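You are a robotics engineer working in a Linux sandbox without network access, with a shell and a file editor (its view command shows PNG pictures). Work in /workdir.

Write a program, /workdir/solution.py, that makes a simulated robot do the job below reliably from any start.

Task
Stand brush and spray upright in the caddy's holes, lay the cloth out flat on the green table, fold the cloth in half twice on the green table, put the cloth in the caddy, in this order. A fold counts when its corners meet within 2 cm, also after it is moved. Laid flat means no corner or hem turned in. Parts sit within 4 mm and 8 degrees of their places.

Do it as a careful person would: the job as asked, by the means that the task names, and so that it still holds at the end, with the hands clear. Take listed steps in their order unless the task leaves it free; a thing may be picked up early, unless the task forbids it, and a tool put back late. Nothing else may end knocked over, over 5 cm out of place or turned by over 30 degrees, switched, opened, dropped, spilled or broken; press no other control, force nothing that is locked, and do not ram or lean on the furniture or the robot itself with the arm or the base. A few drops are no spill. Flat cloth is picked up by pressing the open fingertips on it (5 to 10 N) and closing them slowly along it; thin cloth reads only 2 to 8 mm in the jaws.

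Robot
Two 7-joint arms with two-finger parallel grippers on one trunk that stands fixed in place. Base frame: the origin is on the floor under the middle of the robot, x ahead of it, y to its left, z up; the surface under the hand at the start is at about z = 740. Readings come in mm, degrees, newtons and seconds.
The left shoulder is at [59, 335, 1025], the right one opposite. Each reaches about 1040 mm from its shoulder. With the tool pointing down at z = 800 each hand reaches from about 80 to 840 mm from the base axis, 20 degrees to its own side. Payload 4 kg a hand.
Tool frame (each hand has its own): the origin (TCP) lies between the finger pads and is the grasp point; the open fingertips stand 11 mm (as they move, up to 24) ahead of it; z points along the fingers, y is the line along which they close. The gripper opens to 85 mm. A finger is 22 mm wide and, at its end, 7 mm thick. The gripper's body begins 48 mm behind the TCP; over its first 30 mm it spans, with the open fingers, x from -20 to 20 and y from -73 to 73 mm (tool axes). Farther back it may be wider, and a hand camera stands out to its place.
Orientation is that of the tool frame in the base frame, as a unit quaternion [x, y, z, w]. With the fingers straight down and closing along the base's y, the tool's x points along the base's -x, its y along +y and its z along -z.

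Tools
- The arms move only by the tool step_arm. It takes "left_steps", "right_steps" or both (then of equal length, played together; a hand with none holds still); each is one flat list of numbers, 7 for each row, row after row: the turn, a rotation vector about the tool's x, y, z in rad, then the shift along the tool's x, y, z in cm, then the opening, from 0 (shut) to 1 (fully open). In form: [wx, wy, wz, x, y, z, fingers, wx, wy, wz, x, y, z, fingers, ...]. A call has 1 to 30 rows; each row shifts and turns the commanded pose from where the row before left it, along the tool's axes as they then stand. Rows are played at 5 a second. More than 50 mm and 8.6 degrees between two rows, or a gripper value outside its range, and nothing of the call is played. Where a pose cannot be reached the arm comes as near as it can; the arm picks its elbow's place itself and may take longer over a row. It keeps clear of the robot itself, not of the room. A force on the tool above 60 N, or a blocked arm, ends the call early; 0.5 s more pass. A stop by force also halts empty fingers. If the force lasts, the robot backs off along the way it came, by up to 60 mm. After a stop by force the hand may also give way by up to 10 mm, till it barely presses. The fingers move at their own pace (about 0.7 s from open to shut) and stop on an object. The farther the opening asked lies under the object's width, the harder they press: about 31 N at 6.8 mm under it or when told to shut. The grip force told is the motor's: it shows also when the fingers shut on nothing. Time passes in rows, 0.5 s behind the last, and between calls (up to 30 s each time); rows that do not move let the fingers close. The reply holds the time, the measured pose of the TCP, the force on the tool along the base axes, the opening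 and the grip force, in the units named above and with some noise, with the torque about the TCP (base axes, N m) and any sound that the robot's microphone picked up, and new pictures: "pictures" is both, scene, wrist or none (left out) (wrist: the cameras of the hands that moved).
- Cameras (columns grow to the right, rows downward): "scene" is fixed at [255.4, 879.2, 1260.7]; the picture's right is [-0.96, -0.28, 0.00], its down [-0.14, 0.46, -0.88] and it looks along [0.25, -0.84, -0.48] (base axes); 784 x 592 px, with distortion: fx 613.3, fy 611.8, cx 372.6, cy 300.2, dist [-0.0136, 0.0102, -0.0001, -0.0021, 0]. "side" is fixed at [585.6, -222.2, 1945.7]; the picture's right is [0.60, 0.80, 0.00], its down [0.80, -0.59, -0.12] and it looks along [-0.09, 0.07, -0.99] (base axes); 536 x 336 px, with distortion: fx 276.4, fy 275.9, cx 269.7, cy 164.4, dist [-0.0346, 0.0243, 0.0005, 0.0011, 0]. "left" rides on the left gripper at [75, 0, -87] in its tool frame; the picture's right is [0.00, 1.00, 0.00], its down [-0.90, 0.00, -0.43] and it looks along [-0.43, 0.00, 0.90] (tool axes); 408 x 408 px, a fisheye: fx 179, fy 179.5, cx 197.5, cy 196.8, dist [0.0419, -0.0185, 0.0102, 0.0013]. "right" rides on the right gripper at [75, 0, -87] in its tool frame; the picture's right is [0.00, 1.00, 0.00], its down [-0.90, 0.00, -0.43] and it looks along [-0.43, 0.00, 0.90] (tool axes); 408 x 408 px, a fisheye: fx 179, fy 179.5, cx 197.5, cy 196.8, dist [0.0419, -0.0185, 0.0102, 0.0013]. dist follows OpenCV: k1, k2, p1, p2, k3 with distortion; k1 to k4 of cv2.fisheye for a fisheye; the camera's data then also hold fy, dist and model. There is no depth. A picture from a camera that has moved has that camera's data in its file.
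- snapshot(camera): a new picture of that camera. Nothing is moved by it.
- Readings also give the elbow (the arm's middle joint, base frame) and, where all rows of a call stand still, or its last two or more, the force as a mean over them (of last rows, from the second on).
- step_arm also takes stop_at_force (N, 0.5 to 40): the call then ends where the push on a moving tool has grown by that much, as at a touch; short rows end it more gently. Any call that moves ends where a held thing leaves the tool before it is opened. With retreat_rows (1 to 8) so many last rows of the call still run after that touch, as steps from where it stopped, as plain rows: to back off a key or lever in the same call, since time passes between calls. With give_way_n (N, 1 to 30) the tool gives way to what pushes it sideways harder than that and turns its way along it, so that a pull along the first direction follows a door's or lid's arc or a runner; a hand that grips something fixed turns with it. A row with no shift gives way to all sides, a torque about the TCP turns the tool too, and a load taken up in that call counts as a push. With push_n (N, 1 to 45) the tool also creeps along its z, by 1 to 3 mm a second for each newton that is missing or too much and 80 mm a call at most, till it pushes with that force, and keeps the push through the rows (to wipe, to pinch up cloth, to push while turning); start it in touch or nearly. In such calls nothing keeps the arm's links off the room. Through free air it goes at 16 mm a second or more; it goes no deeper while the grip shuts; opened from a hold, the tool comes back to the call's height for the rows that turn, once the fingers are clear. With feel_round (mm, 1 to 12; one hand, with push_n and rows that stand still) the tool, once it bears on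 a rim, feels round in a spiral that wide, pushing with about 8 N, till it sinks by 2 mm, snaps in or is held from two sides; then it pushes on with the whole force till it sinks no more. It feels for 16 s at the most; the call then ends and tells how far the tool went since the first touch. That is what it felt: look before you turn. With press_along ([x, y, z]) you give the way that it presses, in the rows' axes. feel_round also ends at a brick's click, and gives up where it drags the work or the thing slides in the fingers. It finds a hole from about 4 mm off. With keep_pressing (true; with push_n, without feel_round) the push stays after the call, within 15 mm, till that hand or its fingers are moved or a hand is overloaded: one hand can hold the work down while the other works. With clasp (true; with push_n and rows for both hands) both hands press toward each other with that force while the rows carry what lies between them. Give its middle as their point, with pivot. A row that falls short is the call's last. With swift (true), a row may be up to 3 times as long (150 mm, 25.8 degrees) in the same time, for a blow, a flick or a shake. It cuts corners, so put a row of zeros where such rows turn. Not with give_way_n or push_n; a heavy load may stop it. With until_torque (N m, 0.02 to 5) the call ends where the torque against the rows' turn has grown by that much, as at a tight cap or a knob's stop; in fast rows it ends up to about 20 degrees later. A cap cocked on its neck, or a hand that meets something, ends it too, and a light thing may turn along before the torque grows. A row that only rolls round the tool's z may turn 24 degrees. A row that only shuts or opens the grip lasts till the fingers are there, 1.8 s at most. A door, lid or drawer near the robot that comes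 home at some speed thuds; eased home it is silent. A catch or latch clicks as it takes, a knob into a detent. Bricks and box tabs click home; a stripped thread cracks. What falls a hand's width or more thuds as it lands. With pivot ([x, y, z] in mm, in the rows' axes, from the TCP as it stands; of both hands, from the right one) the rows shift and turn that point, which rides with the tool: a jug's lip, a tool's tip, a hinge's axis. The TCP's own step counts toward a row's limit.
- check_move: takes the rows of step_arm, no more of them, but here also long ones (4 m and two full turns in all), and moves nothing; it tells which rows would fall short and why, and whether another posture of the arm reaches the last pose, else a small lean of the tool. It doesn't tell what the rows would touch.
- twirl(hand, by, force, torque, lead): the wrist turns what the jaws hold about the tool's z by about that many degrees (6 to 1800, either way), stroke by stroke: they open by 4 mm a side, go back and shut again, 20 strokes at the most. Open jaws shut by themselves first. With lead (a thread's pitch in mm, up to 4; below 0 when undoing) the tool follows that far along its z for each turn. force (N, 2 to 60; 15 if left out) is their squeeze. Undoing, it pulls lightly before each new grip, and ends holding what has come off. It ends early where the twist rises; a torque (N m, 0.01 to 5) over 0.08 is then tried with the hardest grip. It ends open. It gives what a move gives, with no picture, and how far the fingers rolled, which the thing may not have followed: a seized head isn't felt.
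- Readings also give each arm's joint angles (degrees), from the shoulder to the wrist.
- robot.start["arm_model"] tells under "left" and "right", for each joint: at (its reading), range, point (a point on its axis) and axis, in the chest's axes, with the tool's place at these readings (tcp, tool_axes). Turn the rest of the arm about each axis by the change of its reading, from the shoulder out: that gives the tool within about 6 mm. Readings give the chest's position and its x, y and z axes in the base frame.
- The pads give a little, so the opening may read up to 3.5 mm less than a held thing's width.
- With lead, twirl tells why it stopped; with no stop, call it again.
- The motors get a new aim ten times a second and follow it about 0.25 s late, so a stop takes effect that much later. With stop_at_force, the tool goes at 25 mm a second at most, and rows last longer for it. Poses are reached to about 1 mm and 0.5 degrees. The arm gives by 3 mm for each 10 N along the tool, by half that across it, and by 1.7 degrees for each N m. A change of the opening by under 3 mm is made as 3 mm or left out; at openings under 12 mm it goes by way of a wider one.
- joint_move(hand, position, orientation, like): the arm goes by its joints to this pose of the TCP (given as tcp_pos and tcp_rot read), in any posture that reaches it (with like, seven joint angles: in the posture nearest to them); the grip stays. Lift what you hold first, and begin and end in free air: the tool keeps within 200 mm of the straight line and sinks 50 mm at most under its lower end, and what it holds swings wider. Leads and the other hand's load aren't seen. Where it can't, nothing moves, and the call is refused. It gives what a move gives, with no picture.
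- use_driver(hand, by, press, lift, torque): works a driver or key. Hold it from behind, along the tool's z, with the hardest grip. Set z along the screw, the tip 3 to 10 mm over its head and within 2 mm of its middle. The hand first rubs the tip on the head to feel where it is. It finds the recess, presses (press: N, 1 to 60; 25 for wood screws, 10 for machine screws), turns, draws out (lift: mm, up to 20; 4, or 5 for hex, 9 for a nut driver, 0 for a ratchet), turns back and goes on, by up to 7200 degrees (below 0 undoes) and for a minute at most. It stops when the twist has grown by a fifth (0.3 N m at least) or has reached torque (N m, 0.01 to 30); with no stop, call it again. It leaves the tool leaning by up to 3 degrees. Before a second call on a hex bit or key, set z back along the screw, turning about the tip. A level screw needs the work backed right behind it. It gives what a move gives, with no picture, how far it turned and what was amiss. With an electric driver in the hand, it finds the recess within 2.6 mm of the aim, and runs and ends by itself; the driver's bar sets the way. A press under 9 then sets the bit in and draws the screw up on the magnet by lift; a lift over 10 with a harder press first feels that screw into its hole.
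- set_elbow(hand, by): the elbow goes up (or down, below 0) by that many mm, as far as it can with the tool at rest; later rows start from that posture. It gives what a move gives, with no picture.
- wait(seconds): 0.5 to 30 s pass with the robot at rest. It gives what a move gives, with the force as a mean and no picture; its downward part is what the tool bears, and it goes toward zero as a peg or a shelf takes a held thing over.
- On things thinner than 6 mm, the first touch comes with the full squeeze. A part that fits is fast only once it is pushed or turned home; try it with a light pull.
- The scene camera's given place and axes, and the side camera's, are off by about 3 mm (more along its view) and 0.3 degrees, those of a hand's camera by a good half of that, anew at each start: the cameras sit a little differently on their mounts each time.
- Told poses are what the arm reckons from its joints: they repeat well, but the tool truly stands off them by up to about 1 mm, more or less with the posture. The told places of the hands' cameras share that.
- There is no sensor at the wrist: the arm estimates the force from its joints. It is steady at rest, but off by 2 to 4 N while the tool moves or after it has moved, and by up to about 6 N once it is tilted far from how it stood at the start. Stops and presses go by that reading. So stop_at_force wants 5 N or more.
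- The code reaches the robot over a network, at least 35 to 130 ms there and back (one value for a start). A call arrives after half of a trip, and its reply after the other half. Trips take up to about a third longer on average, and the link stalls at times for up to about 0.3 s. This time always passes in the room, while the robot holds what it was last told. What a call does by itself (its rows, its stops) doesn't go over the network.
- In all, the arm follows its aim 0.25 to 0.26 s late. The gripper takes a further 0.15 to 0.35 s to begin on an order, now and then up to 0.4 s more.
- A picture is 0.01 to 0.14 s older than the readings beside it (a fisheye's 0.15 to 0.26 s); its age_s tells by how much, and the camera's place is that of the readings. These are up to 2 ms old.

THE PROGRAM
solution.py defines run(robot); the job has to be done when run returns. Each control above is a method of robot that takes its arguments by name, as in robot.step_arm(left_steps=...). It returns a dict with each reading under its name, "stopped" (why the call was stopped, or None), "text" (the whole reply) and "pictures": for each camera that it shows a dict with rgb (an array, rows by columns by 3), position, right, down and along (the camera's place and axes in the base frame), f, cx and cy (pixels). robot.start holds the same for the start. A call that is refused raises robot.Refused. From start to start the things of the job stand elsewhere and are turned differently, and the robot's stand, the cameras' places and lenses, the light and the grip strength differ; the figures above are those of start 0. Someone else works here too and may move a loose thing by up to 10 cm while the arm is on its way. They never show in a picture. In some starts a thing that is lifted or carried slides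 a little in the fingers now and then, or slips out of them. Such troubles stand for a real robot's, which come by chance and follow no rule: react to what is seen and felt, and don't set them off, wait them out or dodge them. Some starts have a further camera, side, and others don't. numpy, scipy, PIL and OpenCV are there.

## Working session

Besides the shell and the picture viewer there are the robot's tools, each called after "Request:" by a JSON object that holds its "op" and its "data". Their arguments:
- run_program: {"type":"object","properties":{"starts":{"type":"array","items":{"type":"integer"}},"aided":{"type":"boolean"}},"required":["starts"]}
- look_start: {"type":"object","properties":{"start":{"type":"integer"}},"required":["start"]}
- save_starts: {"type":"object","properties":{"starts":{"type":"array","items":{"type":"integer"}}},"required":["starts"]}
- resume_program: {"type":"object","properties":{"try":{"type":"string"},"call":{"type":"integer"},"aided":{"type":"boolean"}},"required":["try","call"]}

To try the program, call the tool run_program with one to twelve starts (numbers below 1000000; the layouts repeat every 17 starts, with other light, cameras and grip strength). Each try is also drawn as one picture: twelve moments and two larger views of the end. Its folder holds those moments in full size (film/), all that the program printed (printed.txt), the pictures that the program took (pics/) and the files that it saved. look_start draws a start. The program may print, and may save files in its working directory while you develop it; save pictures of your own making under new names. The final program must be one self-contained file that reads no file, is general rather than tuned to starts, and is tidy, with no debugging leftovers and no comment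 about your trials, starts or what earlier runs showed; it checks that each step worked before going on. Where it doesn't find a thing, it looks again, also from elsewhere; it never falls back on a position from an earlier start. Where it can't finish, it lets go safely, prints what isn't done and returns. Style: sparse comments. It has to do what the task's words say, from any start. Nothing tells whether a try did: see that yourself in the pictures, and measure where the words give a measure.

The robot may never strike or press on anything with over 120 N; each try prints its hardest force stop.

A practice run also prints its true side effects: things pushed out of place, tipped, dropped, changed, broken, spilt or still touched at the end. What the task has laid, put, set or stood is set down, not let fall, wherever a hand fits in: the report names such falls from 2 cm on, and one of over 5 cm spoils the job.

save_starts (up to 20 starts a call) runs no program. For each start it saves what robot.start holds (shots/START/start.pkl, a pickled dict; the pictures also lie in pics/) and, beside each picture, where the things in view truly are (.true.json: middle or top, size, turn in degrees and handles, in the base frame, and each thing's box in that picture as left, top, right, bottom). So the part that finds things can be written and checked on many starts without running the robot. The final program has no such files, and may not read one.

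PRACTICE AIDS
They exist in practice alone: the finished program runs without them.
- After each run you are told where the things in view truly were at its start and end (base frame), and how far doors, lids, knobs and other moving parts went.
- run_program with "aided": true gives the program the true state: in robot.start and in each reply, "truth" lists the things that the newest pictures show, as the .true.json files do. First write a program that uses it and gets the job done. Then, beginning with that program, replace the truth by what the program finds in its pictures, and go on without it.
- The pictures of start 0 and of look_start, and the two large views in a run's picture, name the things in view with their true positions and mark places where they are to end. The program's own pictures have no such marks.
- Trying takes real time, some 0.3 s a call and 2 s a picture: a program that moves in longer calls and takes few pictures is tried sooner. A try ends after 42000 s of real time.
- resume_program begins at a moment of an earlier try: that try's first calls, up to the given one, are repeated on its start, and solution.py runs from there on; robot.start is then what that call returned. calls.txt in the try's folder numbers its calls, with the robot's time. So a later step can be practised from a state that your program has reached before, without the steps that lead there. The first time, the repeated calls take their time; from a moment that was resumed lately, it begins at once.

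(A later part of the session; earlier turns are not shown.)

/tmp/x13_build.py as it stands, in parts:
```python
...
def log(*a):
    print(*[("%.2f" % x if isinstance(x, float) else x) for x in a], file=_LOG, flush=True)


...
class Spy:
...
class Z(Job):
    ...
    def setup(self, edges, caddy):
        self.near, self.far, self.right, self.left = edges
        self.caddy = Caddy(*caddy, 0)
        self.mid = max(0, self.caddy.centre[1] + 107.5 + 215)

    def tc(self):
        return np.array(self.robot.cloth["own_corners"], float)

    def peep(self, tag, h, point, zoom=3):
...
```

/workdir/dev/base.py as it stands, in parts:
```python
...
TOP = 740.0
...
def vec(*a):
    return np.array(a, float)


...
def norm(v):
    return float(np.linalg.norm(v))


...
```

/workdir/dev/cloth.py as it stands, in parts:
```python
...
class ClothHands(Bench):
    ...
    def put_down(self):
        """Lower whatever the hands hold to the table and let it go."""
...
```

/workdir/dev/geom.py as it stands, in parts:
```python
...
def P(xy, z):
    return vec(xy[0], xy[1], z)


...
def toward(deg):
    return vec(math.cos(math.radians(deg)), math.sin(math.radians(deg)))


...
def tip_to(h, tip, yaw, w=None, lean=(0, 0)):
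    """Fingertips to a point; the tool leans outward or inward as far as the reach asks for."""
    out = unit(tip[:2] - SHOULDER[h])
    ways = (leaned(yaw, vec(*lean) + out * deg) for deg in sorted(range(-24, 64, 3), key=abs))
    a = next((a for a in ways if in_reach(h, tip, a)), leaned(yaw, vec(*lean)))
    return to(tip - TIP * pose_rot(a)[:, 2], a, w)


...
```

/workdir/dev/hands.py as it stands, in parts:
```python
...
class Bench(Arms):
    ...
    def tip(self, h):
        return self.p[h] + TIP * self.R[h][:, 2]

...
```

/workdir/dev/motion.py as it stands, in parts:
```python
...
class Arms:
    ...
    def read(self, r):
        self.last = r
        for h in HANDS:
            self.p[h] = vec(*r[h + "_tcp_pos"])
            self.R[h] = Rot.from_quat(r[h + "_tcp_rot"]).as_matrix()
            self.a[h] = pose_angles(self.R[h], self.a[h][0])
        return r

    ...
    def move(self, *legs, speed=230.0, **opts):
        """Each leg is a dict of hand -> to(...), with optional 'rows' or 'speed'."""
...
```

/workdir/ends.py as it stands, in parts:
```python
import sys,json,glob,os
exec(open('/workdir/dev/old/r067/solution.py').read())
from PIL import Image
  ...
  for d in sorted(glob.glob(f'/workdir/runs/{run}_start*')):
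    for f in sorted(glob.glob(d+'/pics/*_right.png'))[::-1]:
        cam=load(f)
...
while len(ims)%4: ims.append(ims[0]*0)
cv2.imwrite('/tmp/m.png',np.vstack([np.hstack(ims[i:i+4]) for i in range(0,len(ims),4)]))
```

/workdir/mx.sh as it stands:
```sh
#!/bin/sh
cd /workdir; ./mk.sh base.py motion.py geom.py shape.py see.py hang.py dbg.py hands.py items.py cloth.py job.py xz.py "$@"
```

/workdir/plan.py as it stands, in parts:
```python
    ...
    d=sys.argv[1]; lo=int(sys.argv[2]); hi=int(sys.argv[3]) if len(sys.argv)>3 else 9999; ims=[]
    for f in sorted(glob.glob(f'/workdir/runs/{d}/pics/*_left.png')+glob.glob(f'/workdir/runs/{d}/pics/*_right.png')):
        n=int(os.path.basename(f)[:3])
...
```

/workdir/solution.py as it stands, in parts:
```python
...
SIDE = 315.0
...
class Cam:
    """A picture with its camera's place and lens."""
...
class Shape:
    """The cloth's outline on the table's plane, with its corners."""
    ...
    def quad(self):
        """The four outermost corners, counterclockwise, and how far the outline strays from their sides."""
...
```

View /tmp/t.png

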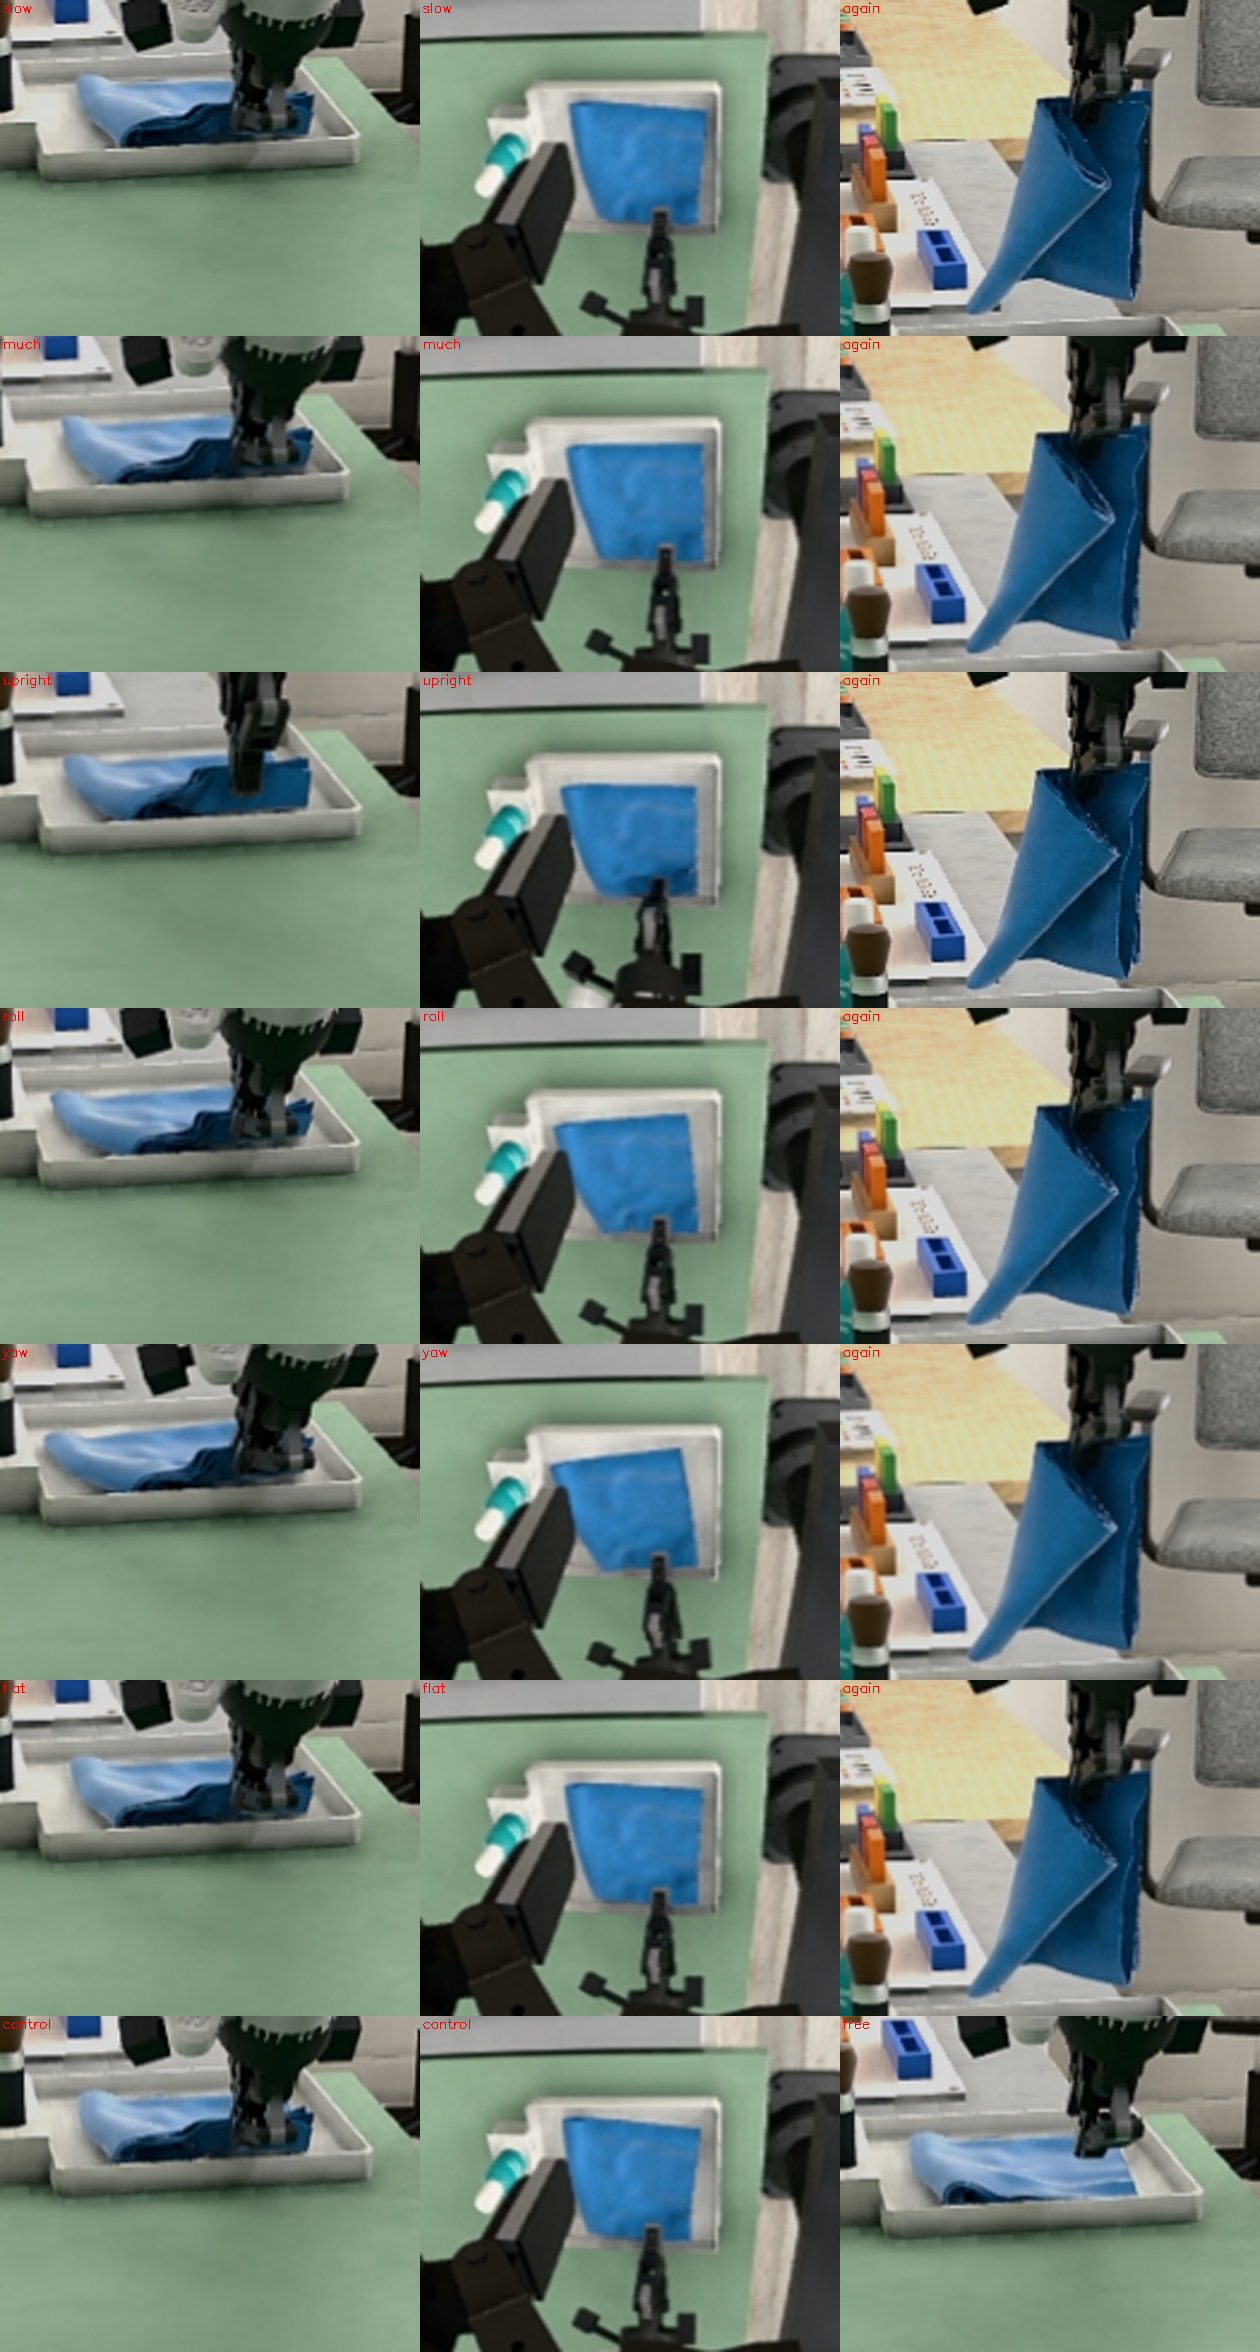

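```bash
cd /workdir; cat > dev/x23.py <<'EOF'


TABLE = (585, -90)


def run(robot):
    robot = Spy(robot)
    job = Z(robot)
    x, y = TABLE
    job.setup((x - 350, x + 345, y - 440, y + 440), (x - 190, y - 290))
    job.edge = vec(430, job.tip("left")[1] - 6.5)
    job.w["left"] = 0

    def pose(xy, z, e, r):
        return {"left": tip_to("left", P(xy, TOP + z), 180, lean=toward(-90) * e + toward(0) * r)}

    def show(tag):
        job.peep(tag, "scene", job.tip("left") + (20, 0, -65), 1.7)
        c = job.tc()
        log("   peek", tag, "gap %.0f" % max(norm(a - b) for a in c for b in c), (np.array(job.robot.cloth["corners"]) - job.tip("left")).round().tolist())
    job.move(*[pose(job.edge - (0, y), *p) for y, *p in ((12, 60, 45, -5), (70, 150, 20, -18), (120, 200, 10, -20))], speed=150)
    at = job.caddy.at(0, 260)
    for e, r in ((10, -20), (30, -20), (40, -20), (40, -35), (10, -35), (0, 0), (-20, 0), (10, 0), (30, 0), (60, 0), (60, -20), (30, -20)):
        job.move(pose(at, 215, e, r), {"rows": 3})
        show("lean %d roll %d" % (e, r))
EOF
./mx.sh x23.py
```

```text
ok
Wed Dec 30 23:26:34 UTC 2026
```

Request:
{"op": "resume_program", "data": {"try": "067_start166", "call": 174, "aided": true}}

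```text
start 166: the program ran to its end; ended at 409 s after 25 calls; force stops 0; side effects: sc cloth is still touched; picture: runs/070_start166/film.png
truly, at the start (base frame, mm): dusting brush middle [662.0, -247.0, 797.0], turned 139.0 degrees; screen spray middle [769.0, -431.0, 796.0], turned -50.0 degrees; cloth middle [489.0, 192.0, 760.0], its own corners [[577.0, 162.0, 741.0], [493.0, 193.0, 741.0], [431.0, 148.0, 741.0], [575.0, 160.0, 743.0]], 18% lying open; green table top [585.0, -90.0, 740.0], turned -90.0 degrees; caddy top [395.0, -380.0, 744.0], turned -90.0 degrees; caddy middle [420.0, -380.0, 757.0], turned -90.0 degrees
truly, at the end (base frame, mm): dusting brush middle [528.0, -339.0, 801.0], turned 139.0 degrees; screen spray middle [528.0, -420.0, 800.0], turned 7.0 degrees; cloth middle [396.0, -124.0, 888.0], its own corners [[362.0, -94.0, 978.0], [360.0, -106.0, 979.0], [358.0, -110.0, 989.0], [361.0, -112.0, 987.0]], 10% lying open; green table top [585.0, -90.0, 740.0], turned -90.0 degrees; caddy top [395.0, -380.0, 744.0], turned -90.0 degrees; caddy middle [420.0, -380.0, 757.0], turned -90.0 degrees; fake review tile middle [475.0, -879.0, 789.0], turned -90.0 degrees; spam tile middle [550.0, -848.0, 811.0], turned -90.0 degrees
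```

```bash
cd /workdir; d=$(ls -d runs/*start166 | tail -1); echo $d; cat $d/printed.txt; grep -n "peek\|sides\|==\|stopped" $d/log.txt; cp $d/tiles.png /tmp/t.png; python3 final.py >/dev/null
```

```text
runs/070_start166
3:   peek lean 10 roll -20 gap 20 [[-85.0, 32.0, -115.0], [-90.0, -8.0, -99.0], [73.0, 12.0, -72.0], [83.0, 46.0, -31.0]]
5:   peek lean 30 roll -20 gap 21 [[-82.0, 6.0, -114.0], [-12.0, -49.0, -136.0], [42.0, -43.0, -165.0], [57.0, 58.0, -45.0]]
7:   peek lean 40 roll -20 gap 20 [[-76.0, 3.0, -116.0], [-1.0, -63.0, -140.0], [44.0, -55.0, -160.0], [49.0, 58.0, -51.0]]
9:   peek lean 40 roll -35 gap 22 [[-87.0, 27.0, -99.0], [-4.0, -71.0, -152.0], [63.0, 23.0, -45.0], [48.0, 46.0, -63.0]]
11:   peek lean 10 roll -35 gap 31 [[-96.0, 26.0, -81.0], [78.0, 15.0, -39.0], [80.0, 37.0, -52.0], [-99.0, 33.0, -93.0]]
13:   peek lean 0 roll 0 gap 18 [[-48.0, 19.0, -140.0], [36.0, -30.0, -126.0], [83.0, 1.0, -152.0], [39.0, 66.0, -14.0]]
15:   peek lean -20 roll 0 gap 22 [[-51.0, 33.0, -135.0], [-45.0, -17.0, 15.0], [74.0, -8.0, -148.0], [59.0, 58.0, -6.0]]
17:   peek lean 10 roll 0 gap 18 [[-51.0, -9.0, -135.0], [36.0, -36.0, -137.0], [79.0, 2.0, -153.0], [17.0, 65.0, -21.0]]
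19:   peek lean 30 roll 0 gap 18 [[-46.0, 7.0, 20.0], [35.0, -52.0, -132.0], [79.0, -16.0, -153.0], [13.0, 65.0, -34.0]]
21:   peek lean 60 roll 0 gap 20 [[-47.0, 15.0, 15.0], [31.0, -74.0, -118.0], [82.0, -49.0, -141.0], [11.0, 56.0, -47.0]]
23:   peek lean 60 roll -20 gap 19 [[-71.0, -0.0, -114.0], [24.0, -78.0, -137.0], [48.0, -41.0, -128.0], [33.0, 52.0, -57.0]]
25:   peek lean 30 roll -20 gap 20 [[-82.0, 6.0, -115.0], [-10.0, -46.0, -137.0], [43.0, -39.0, -165.0], [47.0, 62.0, -44.0]]
```

View /tmp/t.png

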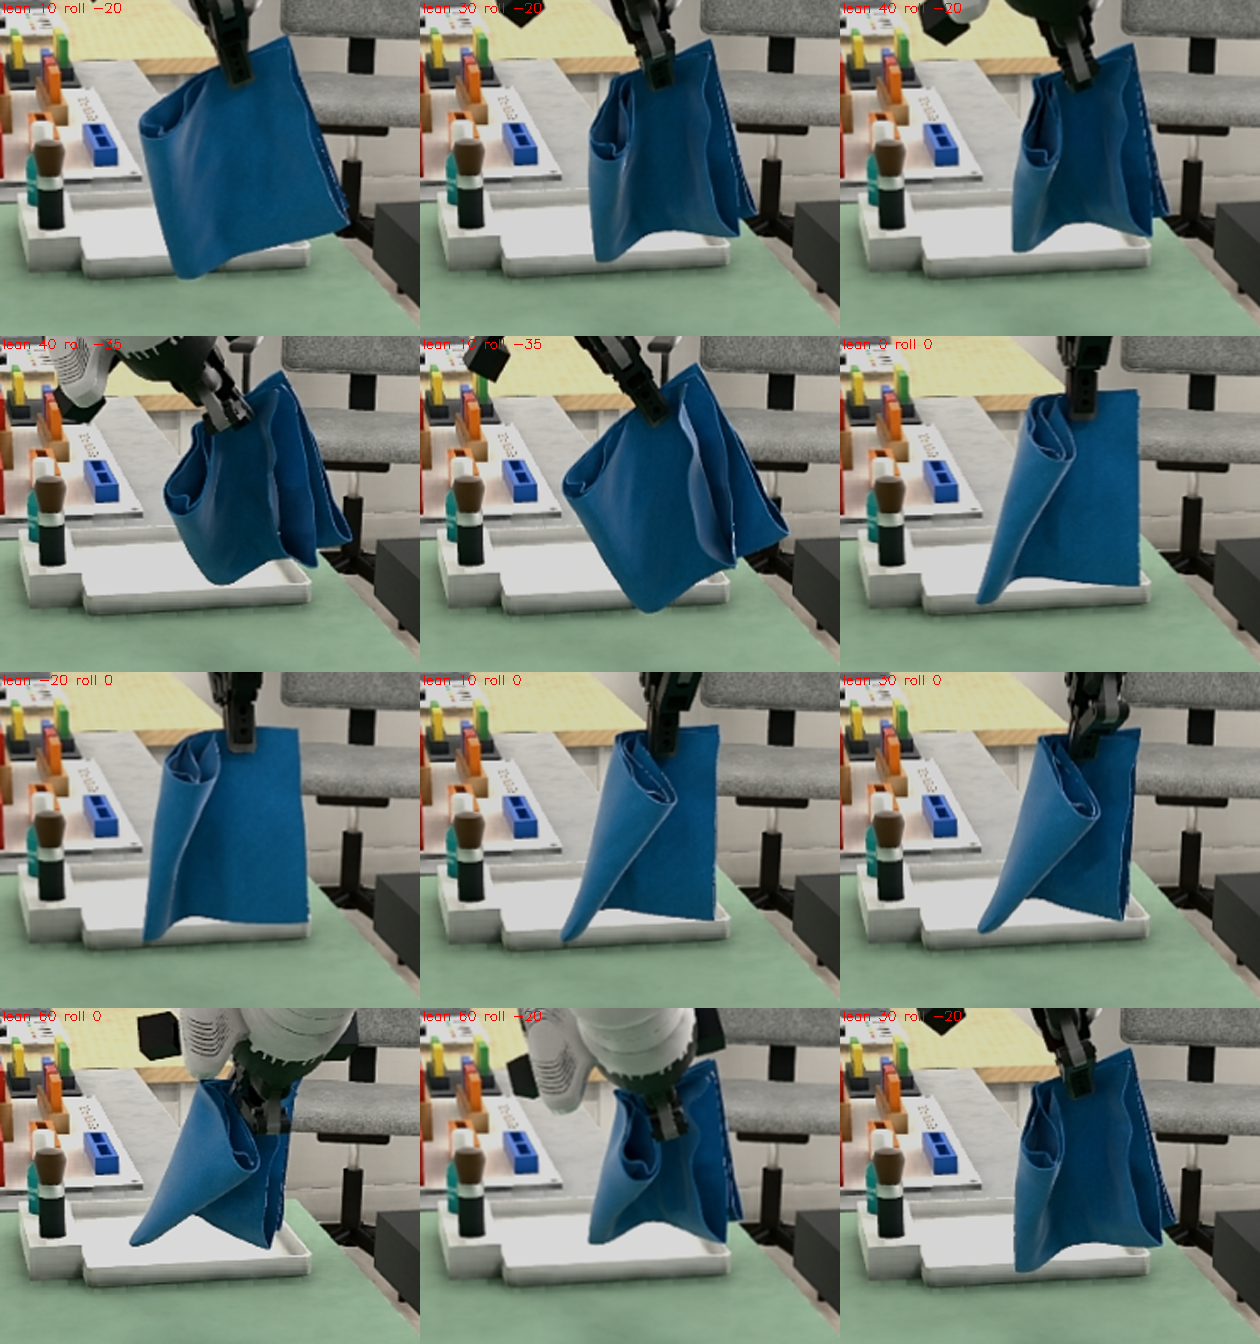

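```bash
cd /workdir; cat > dev/x24.py <<'EOF'


TABLE = (585, -90)
LEFT, HIGH = (-128, -126, -88, -40, 5, 40, 58), (190, 160, 146, 125, 90, 48, 22)
ZERO = (0,) * 7
VARIANTS = [
    ("A", dict(ahead=(-27,) * 7, lean=(5, 5, 5, 8, 15, 28, 40), roll=(-17, -17, -14, -8, -3, 0, 0))),
    ("B", dict(ahead=(-15, -15, -15, -17, -20, -27, -32), lean=(5, 5, 5, 8, 15, 28, 40), roll=(-17, -17, -17, -17, -14, -7, 0))),
    ("C", dict(ahead=(-15, -15, -15, -17, -20, -27, -32), lean=(0, 0, -5, -10, -10, 0, 40), roll=(-15, -15, -13, -10, -6, -2, 0))),
    ("D", dict(ahead=(-15, -15, -15, -17, -20, -27, -32), lean=(15, 15, 20, 30, 36, 38, 40), roll=(-15, -15, -15, -13, -10, -5, 0))),
]


def legs(job, ahead, lean, roll, left=LEFT, high=HIGH, yaw=ZERO, speed=140):
    return [{"left": tip_to("left", P(job.caddy.at(a, l), TOP + z), y + 180, lean=toward(y - 90) * e + toward(y) * r), "speed": speed}
            for a, l, z, e, y, r in zip(ahead, left, high, lean, yaw, roll)]


def run(robot):
    robot = Spy(robot)
    job = Z(robot)
    x, y = TABLE
    job.setup((x - 350, x + 345, y - 440, y + 440), (x - 190, y - 290))
    job.edge = vec(430, job.tip("left")[1] - 6.5)
    job.w["left"] = 0

    def pose(xy, z, e, r):
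        return {"left": tip_to("left", P(xy, TOP + z), 180, lean=toward(-90) * e + toward(0) * r)}

    def show(tag, cam="scene", point=None):
        job.peep(tag, cam, job.tip("left") + (20, -20, -35) if point is None else point, 2.4)
        c = job.tc()
        log("   peek", tag, "gap %.0f" % max(norm(a - b) for a in c for b in c), "open", job.robot.cloth["lies_open"], "top", job.robot.cloth["top_z"],
            (np.array(job.robot.cloth["corners"]) - P(job.caddy.centre, TOP)).round().astype(int).tolist())
    job.move(*[pose(job.edge - (0, y), *p) for y, *p in ((12, 60, 45, -5), (70, 150, 15, -15), (120, 195, 5, -17))], speed=150)
    job.move(pose(job.caddy.at(0, 200), 195, 5, -17))
    for tag, v in VARIANTS:
        path = legs(job, **v)
        job.move(*path[:5])
        show(tag + " mid")
        job.move(*path[5:])
        show(tag)
        job.peep(tag, "right", P(job.caddy.centre, TOP + 10), 2.4)
        if tag != VARIANTS[-1][0]:
            job.move(pose(job.caddy.at(-27, 20), 110, 15, -12), pose(job.caddy.at(-27, -40), 200, -10, -22), pose(job.caddy.at(-27, -80), 200, 5, -17))
    job.put_down()
    show("free")
EOF
./mx.sh x24.py
```

```text
ok
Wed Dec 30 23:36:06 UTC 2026
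```

Request:
{"op": "resume_program", "data": {"try": "067_start166", "call": 174, "aided": true}}

```text
start 166: the program ran to its end; ended at 420 s after 27 calls; force stops 0; side effects: none; picture: runs/071_start166/film.png
truly, at the start (base frame, mm): dusting brush middle [662.0, -247.0, 797.0], turned 139.0 degrees; screen spray middle [769.0, -431.0, 796.0], turned -50.0 degrees; cloth middle [489.0, 192.0, 760.0], its own corners [[577.0, 162.0, 741.0], [493.0, 193.0, 741.0], [431.0, 148.0, 741.0], [575.0, 160.0, 743.0]], 18% lying open; green table top [585.0, -90.0, 740.0], turned -90.0 degrees; caddy top [395.0, -380.0, 744.0], turned -90.0 degrees; caddy middle [420.0, -380.0, 757.0], turned -90.0 degrees
truly, at the end (base frame, mm): dusting brush middle [528.0, -339.0, 801.0], turned 139.0 degrees; screen spray middle [528.0, -420.0, 800.0], turned 7.0 degrees; cloth middle [385.0, -377.0, 749.0], its own corners [[322.0, -292.0, 745.0], [326.0, -292.0, 747.0], [321.0, -291.0, 751.0], [324.0, -295.0, 752.0]], 25% lying open; green table top [585.0, -90.0, 740.0], turned -90.0 degrees; caddy top [395.0, -380.0, 744.0], turned -90.0 degrees; caddy middle [420.0, -380.0, 757.0], turned -90.0 degrees; fake review tile middle [475.0, -879.0, 789.0], turned -90.0 degrees; spam tile middle [550.0, -848.0, 811.0], turned -90.0 degrees
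```

```bash
cd /workdir; d=$(ls -d runs/*start166 | tail -1); echo $d; cat $d/printed.txt; grep -n "peek\|sides\|==\|stopped" $d/log.txt; cp $d/tiles.png /tmp/t.png; python3 final.py >/dev/null
```

```text
runs/071_start166
4:   peek A mid gap 15 open 0.17 top 853.00 [[-94, -63, 6], [61, -96, 5], [38, 47, 60], [-71, 20, 106]]
6:   peek A gap 17 open 0.23 top 779.00 [[-91, -68, 6], [65, -85, 10], [57, 72, 9], [-74, 75, 27]]
9:   peek B mid gap 15 open 0.17 top 857.00 [[-102, -55, 5], [50, -101, 9], [50, 44, 51], [-64, 22, 84]]
11:   peek B gap 18 open 0.23 top 781.00 [[-100, -64, 5], [56, -89, 11], [60, 68, 12], [-77, 77, 29]]
14:   peek C mid gap 16 open 0.17 top 850.00 [[-74, -73, 5], [84, -87, 5], [39, 48, 65], [-66, 17, 101]]
16:   peek C gap 15 open 0.23 top 781.00 [[-78, 74, 30], [-81, -74, 5], [76, -74, 11], [54, 81, 12]]
19:   peek D mid gap 17 open 0.18 top 856.00 [[-99, -61, 5], [54, -102, 7], [42, 45, 46], [-60, 27, 105]]
21:   peek D gap 17 open 0.24 top 782.00 [[-96, -67, 5], [60, -87, 10], [59, 70, 12], [-77, 76, 30]]
23:   peek free gap 8 open 0.25 top 767.00 [[-96, -67, 5], [61, -87, 10], [60, 70, 11], [-74, 89, 11]]
```

View /tmp/t.png

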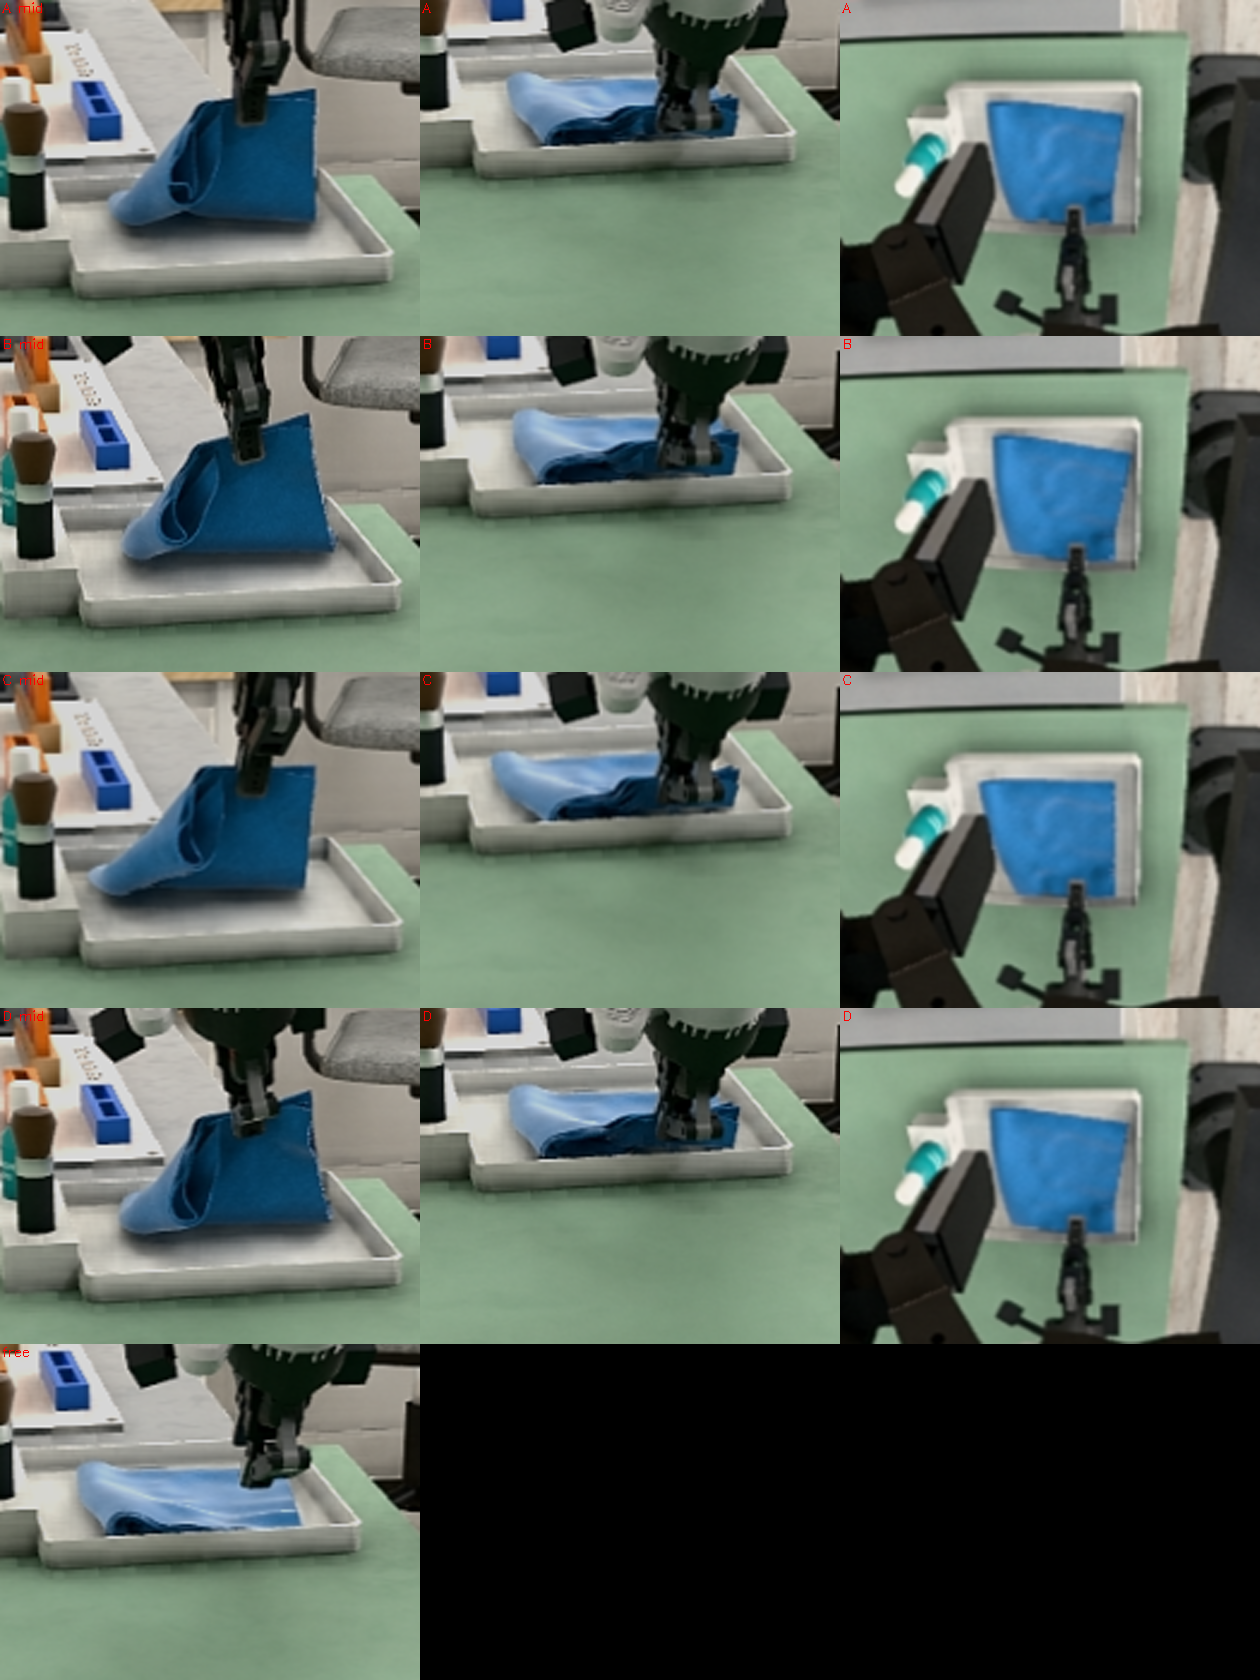

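```bash
cd /workdir; python3 - <<'EOF'
s=open('dev/x24.py').read()
a=s.index('VARIANTS = ['); b=s.index(']\n\n\ndef legs')
s=s[:a]+'''VARIANTS = [
    ("E", dict(ahead=(-24,) * 8, left=(-128, -126, -92, -66, -35, 2, 36, 58), high=(190, 160, 146, 118, 86, 52, 28, 22), lean=(5, 5, 5, 0, 0, 5, 20, 40), roll=(-12, -12, -9, -4, 0, 0, 0, 0))),
    ("F", dict(ahead=(-24,) * 8, left=(-128, -126, -92, -72, -50, -15, 25, 58), high=(190, 160, 146, 115, 80, 45, 24, 22), lean=(5, 5, 0, -10, -15, -10, 10, 40), roll=(-12, -12, -9, -4, 0, 0, 0, 0))),
    ("G", dict(ahead=(-24,) * 8, left=(-128, -126, -88, -60, -28, 8, 38, 58), high=(185, 160, 149, 120, 86, 52, 28, 22), lean=(40, 40, 30, 15, 10, 15, 28, 40), roll=(0,) * 8)),
'''+s[b:]
s=s.replace('ZERO = (0,) * 7','ZERO = (0,) * 8').replace('(70, 150, 15, -15), (120, 195, 5, -17)','(70, 150, 15, -12), (120, 195, 5, -12)').replace('job.caddy.at(0, 200), 195, 5, -17','job.caddy.at(0, 200), 195, 5, -12')
open('dev/x25.py','w').write(s)
EOF
./mx.sh x25.py
```

```text
ok
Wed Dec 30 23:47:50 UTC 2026
```

Request:
{"op": "resume_program", "data": {"try": "067_start166", "call": 174, "aided": true}}

```text
start 166: the program ran to its end; ended at 414 s after 21 calls; force stops 0; side effects: none; picture: runs/072_start166/film.png
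truly, at the start (base frame, mm): dusting brush middle [662.0, -247.0, 797.0], turned 139.0 degrees; screen spray middle [769.0, -431.0, 796.0], turned -50.0 degrees; cloth middle [489.0, 192.0, 760.0], its own corners [[577.0, 162.0, 741.0], [493.0, 193.0, 741.0], [431.0, 148.0, 741.0], [575.0, 160.0, 743.0]], 18% lying open; green table top [585.0, -90.0, 740.0], turned -90.0 degrees; caddy top [395.0, -380.0, 744.0], turned -90.0 degrees; caddy middle [420.0, -380.0, 757.0], turned -90.0 degrees
truly, at the end (base frame, mm): dusting brush middle [528.0, -339.0, 801.0], turned 139.0 degrees; screen spray middle [528.0, -420.0, 800.0], turned 7.0 degrees; cloth middle [394.0, -377.0, 750.0], its own corners [[327.0, -294.0, 745.0], [331.0, -296.0, 747.0], [325.0, -294.0, 751.0], [328.0, -300.0, 752.0]], 24% lying open; green table top [585.0, -90.0, 740.0], turned -90.0 degrees; caddy top [395.0, -380.0, 744.0], turned -90.0 degrees; caddy middle [420.0, -380.0, 757.0], turned -90.0 degrees; fake review tile middle [475.0, -879.0, 789.0], turned -90.0 degrees; spam tile middle [550.0, -848.0, 811.0], turned -90.0 degrees
```

```bash
cd /workdir; d=$(ls -d runs/*start166 | tail -1); echo $d; cat $d/printed.txt; grep -n "peek\|sides\|==\|stopped" $d/log.txt; cp $d/tiles.png /tmp/t.png; python3 final.py >/dev/null
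```

```text
runs/072_start166
4:   peek E mid gap 17 open 0.18 top 847.00 [[-69, -23, 92], [-72, -133, 8], [79, -142, 7], [36, 0, 55]]
6:   peek E gap 16 open 0.23 top 782.00 [[-83, -70, 6], [74, -83, 10], [53, 74, 16], [-69, 76, 31]]
9:   peek F mid gap 16 open 0.18 top 845.00 [[-71, -39, 83], [-64, -150, 1], [90, -149, 4], [32, -13, 53]]
11:   peek F gap 19 open 0.23 top 783.00 [[-80, -71, 5], [78, -80, 10], [54, 76, 17], [-70, 75, 29]]
14:   peek G mid gap 17 open 0.19 top 845.00 [[-74, -132, 9], [79, -140, 11], [36, 4, 52], [-71, -16, 97]]
16:   peek G gap 17 open 0.23 top 782.00 [[-82, -71, 5], [76, -82, 11], [54, 74, 17], [-70, 74, 30]]
18:   peek free gap 9 open 0.24 top 768.00 [[-82, -72, 5], [76, -82, 11], [56, 75, 16], [-70, 86, 11]]
```

View /tmp/t.png

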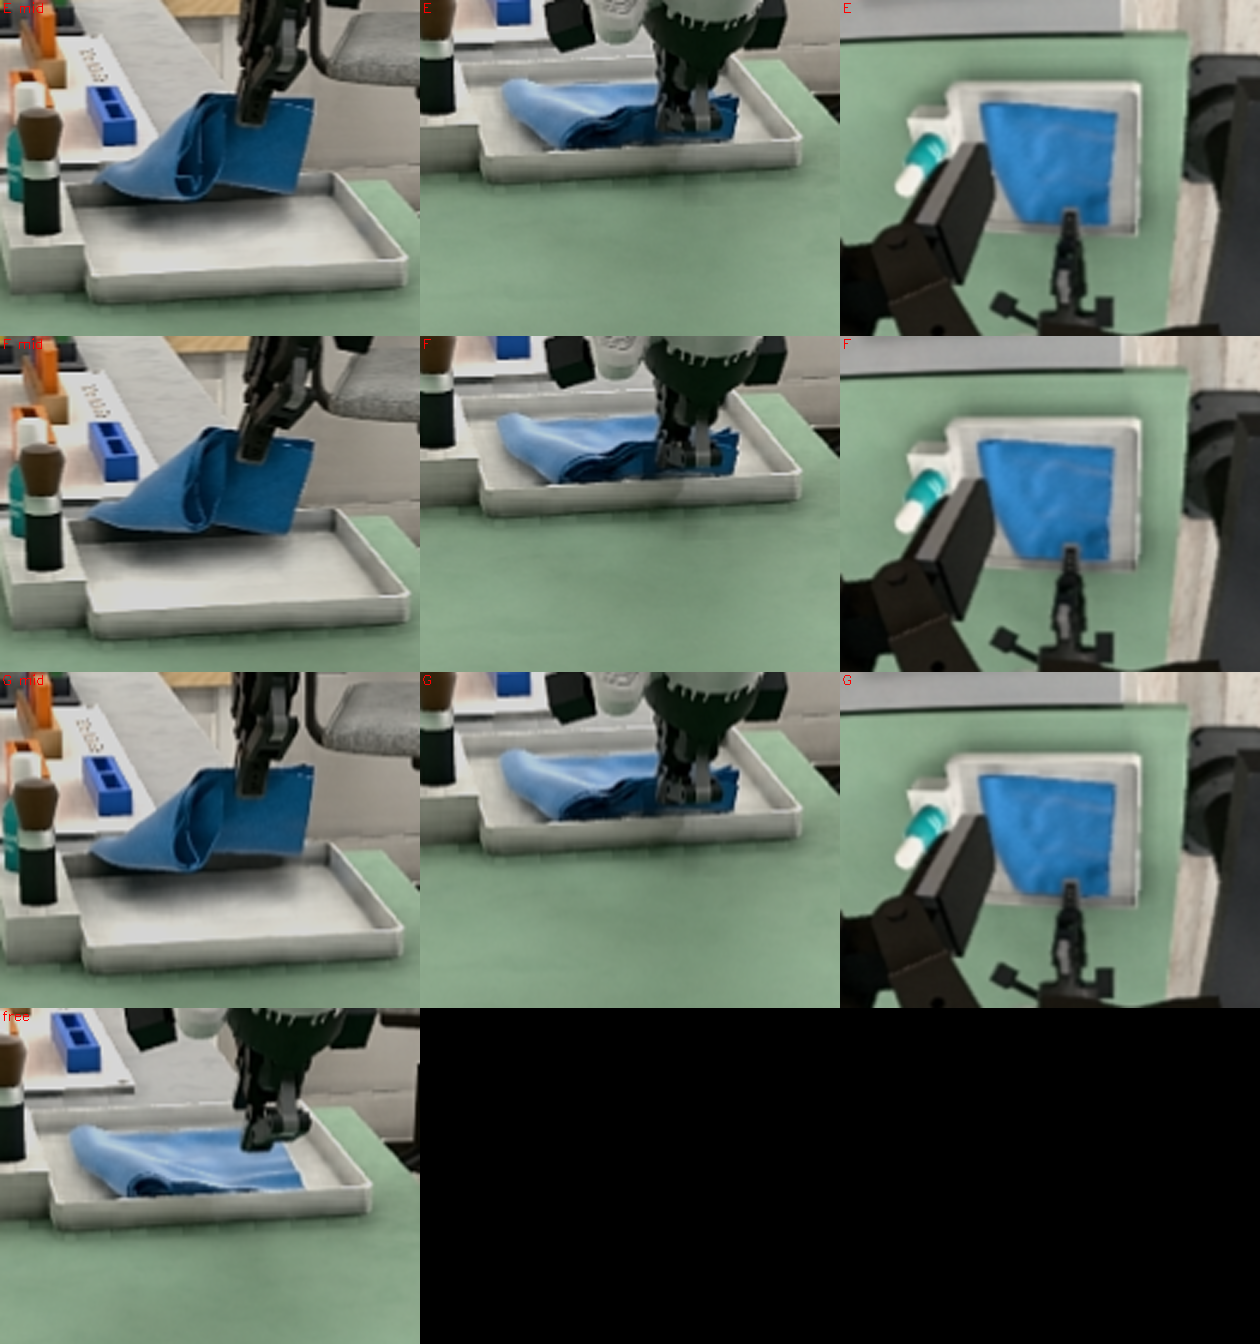

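```bash
cd /workdir; cmp solution.py runs/067_start165/solution.py && echo "solution.py = tested build"; cat > steps.py <<'EOF'
import sys,json,glob,os
exec(open('/workdir/dev/old/r067/solution.py').read())
from PIL import Image
def load(f):
    d=json.load(open(f[:-4]+'.json')); d['rgb']=np.array(Image.open(f).convert('RGB')); return Cam(d)
rows=[]
for d in sorted(glob.glob('/workdir/runs/067_start*')):
    seq=[]
    for f in sorted(glob.glob(d+'/pics/*_left.png')+glob.glob(d+'/pics/*_right.png')):
        cam=load(f)
        if cam.p[2]<1130 or abs(cam.R[2,2]+0.902)>0.02: continue
        s=Shape(cam,(120,950,-560,560),TOP+3)
        if not s.area or not s.whole or norm(s.centre-cam.p[:2])>190 or s.centre[1]<-200: continue
        c,stray=s.quad(); sides=np.sort(np.linalg.norm(c-np.roll(c,1,0),axis=1)); A=s.area/SIDE**2
        kind='F' if A>0.9 else 'H' if 0.44<A<0.54 and sides[1]<170 and sides[2]>290 and stray<20 else 'Q' if A<0.29 and sides[0]>135 and sides[3]<175 and stray<15 else '.'
        seq.append((kind,s,A,sides,os.path.basename(f)[:3]))
    print(d[-3:],''.join(k for k,*_ in seq),end=' ')
    row=[]
    for want in 'FHQ':
        k,s,A,sides,n=[x for x in seq if x[0]==want][-1]
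        print('|',want,'%.3f'%A,sides.round().astype(int),end=' ')
        k=(s.centre-s.origin).astype(int); im=cv2.copyMakeBorder(np.clip(s.image*1.15,0,255).astype(np.uint8),200,200,200,200,0)[k[0]:k[0]+400,k[1]:k[1]+400][::-1,::-1,::-1].copy()
        cv2.putText(im,d[-3:]+' '+n,(3,20),0,0.7,(0,0,255),2); row.append(cv2.resize(im,(260,260),interpolation=cv2.INTER_AREA))
    print(); rows.append(np.hstack(row))
cv2.imwrite('/tmp/m.png',np.vstack([np.hstack(rows[i:i+2]) for i in range(0,len(rows),2)]))
EOF
python3 steps.py
```

```text
solution.py = tested build
165 ....FFFFHQ | F 0.952 [301 307 313 315] | H 0.494 [154 157 313 320] | Q 0.255 [159 160 162 163] 
166 ...FFFFFHQ | F 0.981 [308 309 311 317] | H 0.502 [156 156 314 319] | Q 0.252 [155 160 162 162] 
167 ......FFFFHQ | F 0.950 [305 306 308 310] | H 0.487 [153 154 313 313] | Q 0.247 [155 157 159 161] 
168 .....FFFFHQ | F 0.954 [305 307 309 311] | H 0.487 [154 154 312 316] | Q 0.249 [156 158 159 160] 
169 ...FFFFFFHQ | F 0.949 [305 309 309 311] | H 0.495 [154 154 312 323] | Q 0.254 [157 160 161 163] 
170 ....FFFFHQ | F 0.962 [303 307 309 312] | H 0.492 [151 154 314 320] | Q 0.249 [156 158 158 164] 
171 ......FFFFFFHQ...FFHQ | F 0.948 [304 308 309 311] | H 0.474 [139 151 309 322] | Q 0.247 [155 156 158 161] 
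172 ....FFFFHQ | F 0.954 [303 305 309 311] | H 0.493 [154 156 315 319] | Q 0.249 [156 157 160 163] 
173 ....FFFFFHQ | F 0.956 [306 306 306 314] | H 0.492 [153 155 315 317] | Q 0.251 [157 157 159 162] 
174 .....FFFFHQ | F 0.954 [307 309 309 314] | H 0.490 [155 155 314 319] | Q 0.249 [154 155 160 162] 
175 .....FFFFFHQ | F 0.946 [304 304 309 311] | H 0.492 [151 157 314 318] | Q 0.248 [151 156 161 163] 
176 .....FFFFFFFHQ | F 0.967 [306 311 311 312] | H 0.495 [151 156 313 316] | Q 0.255 [152 160 160 162] 
```

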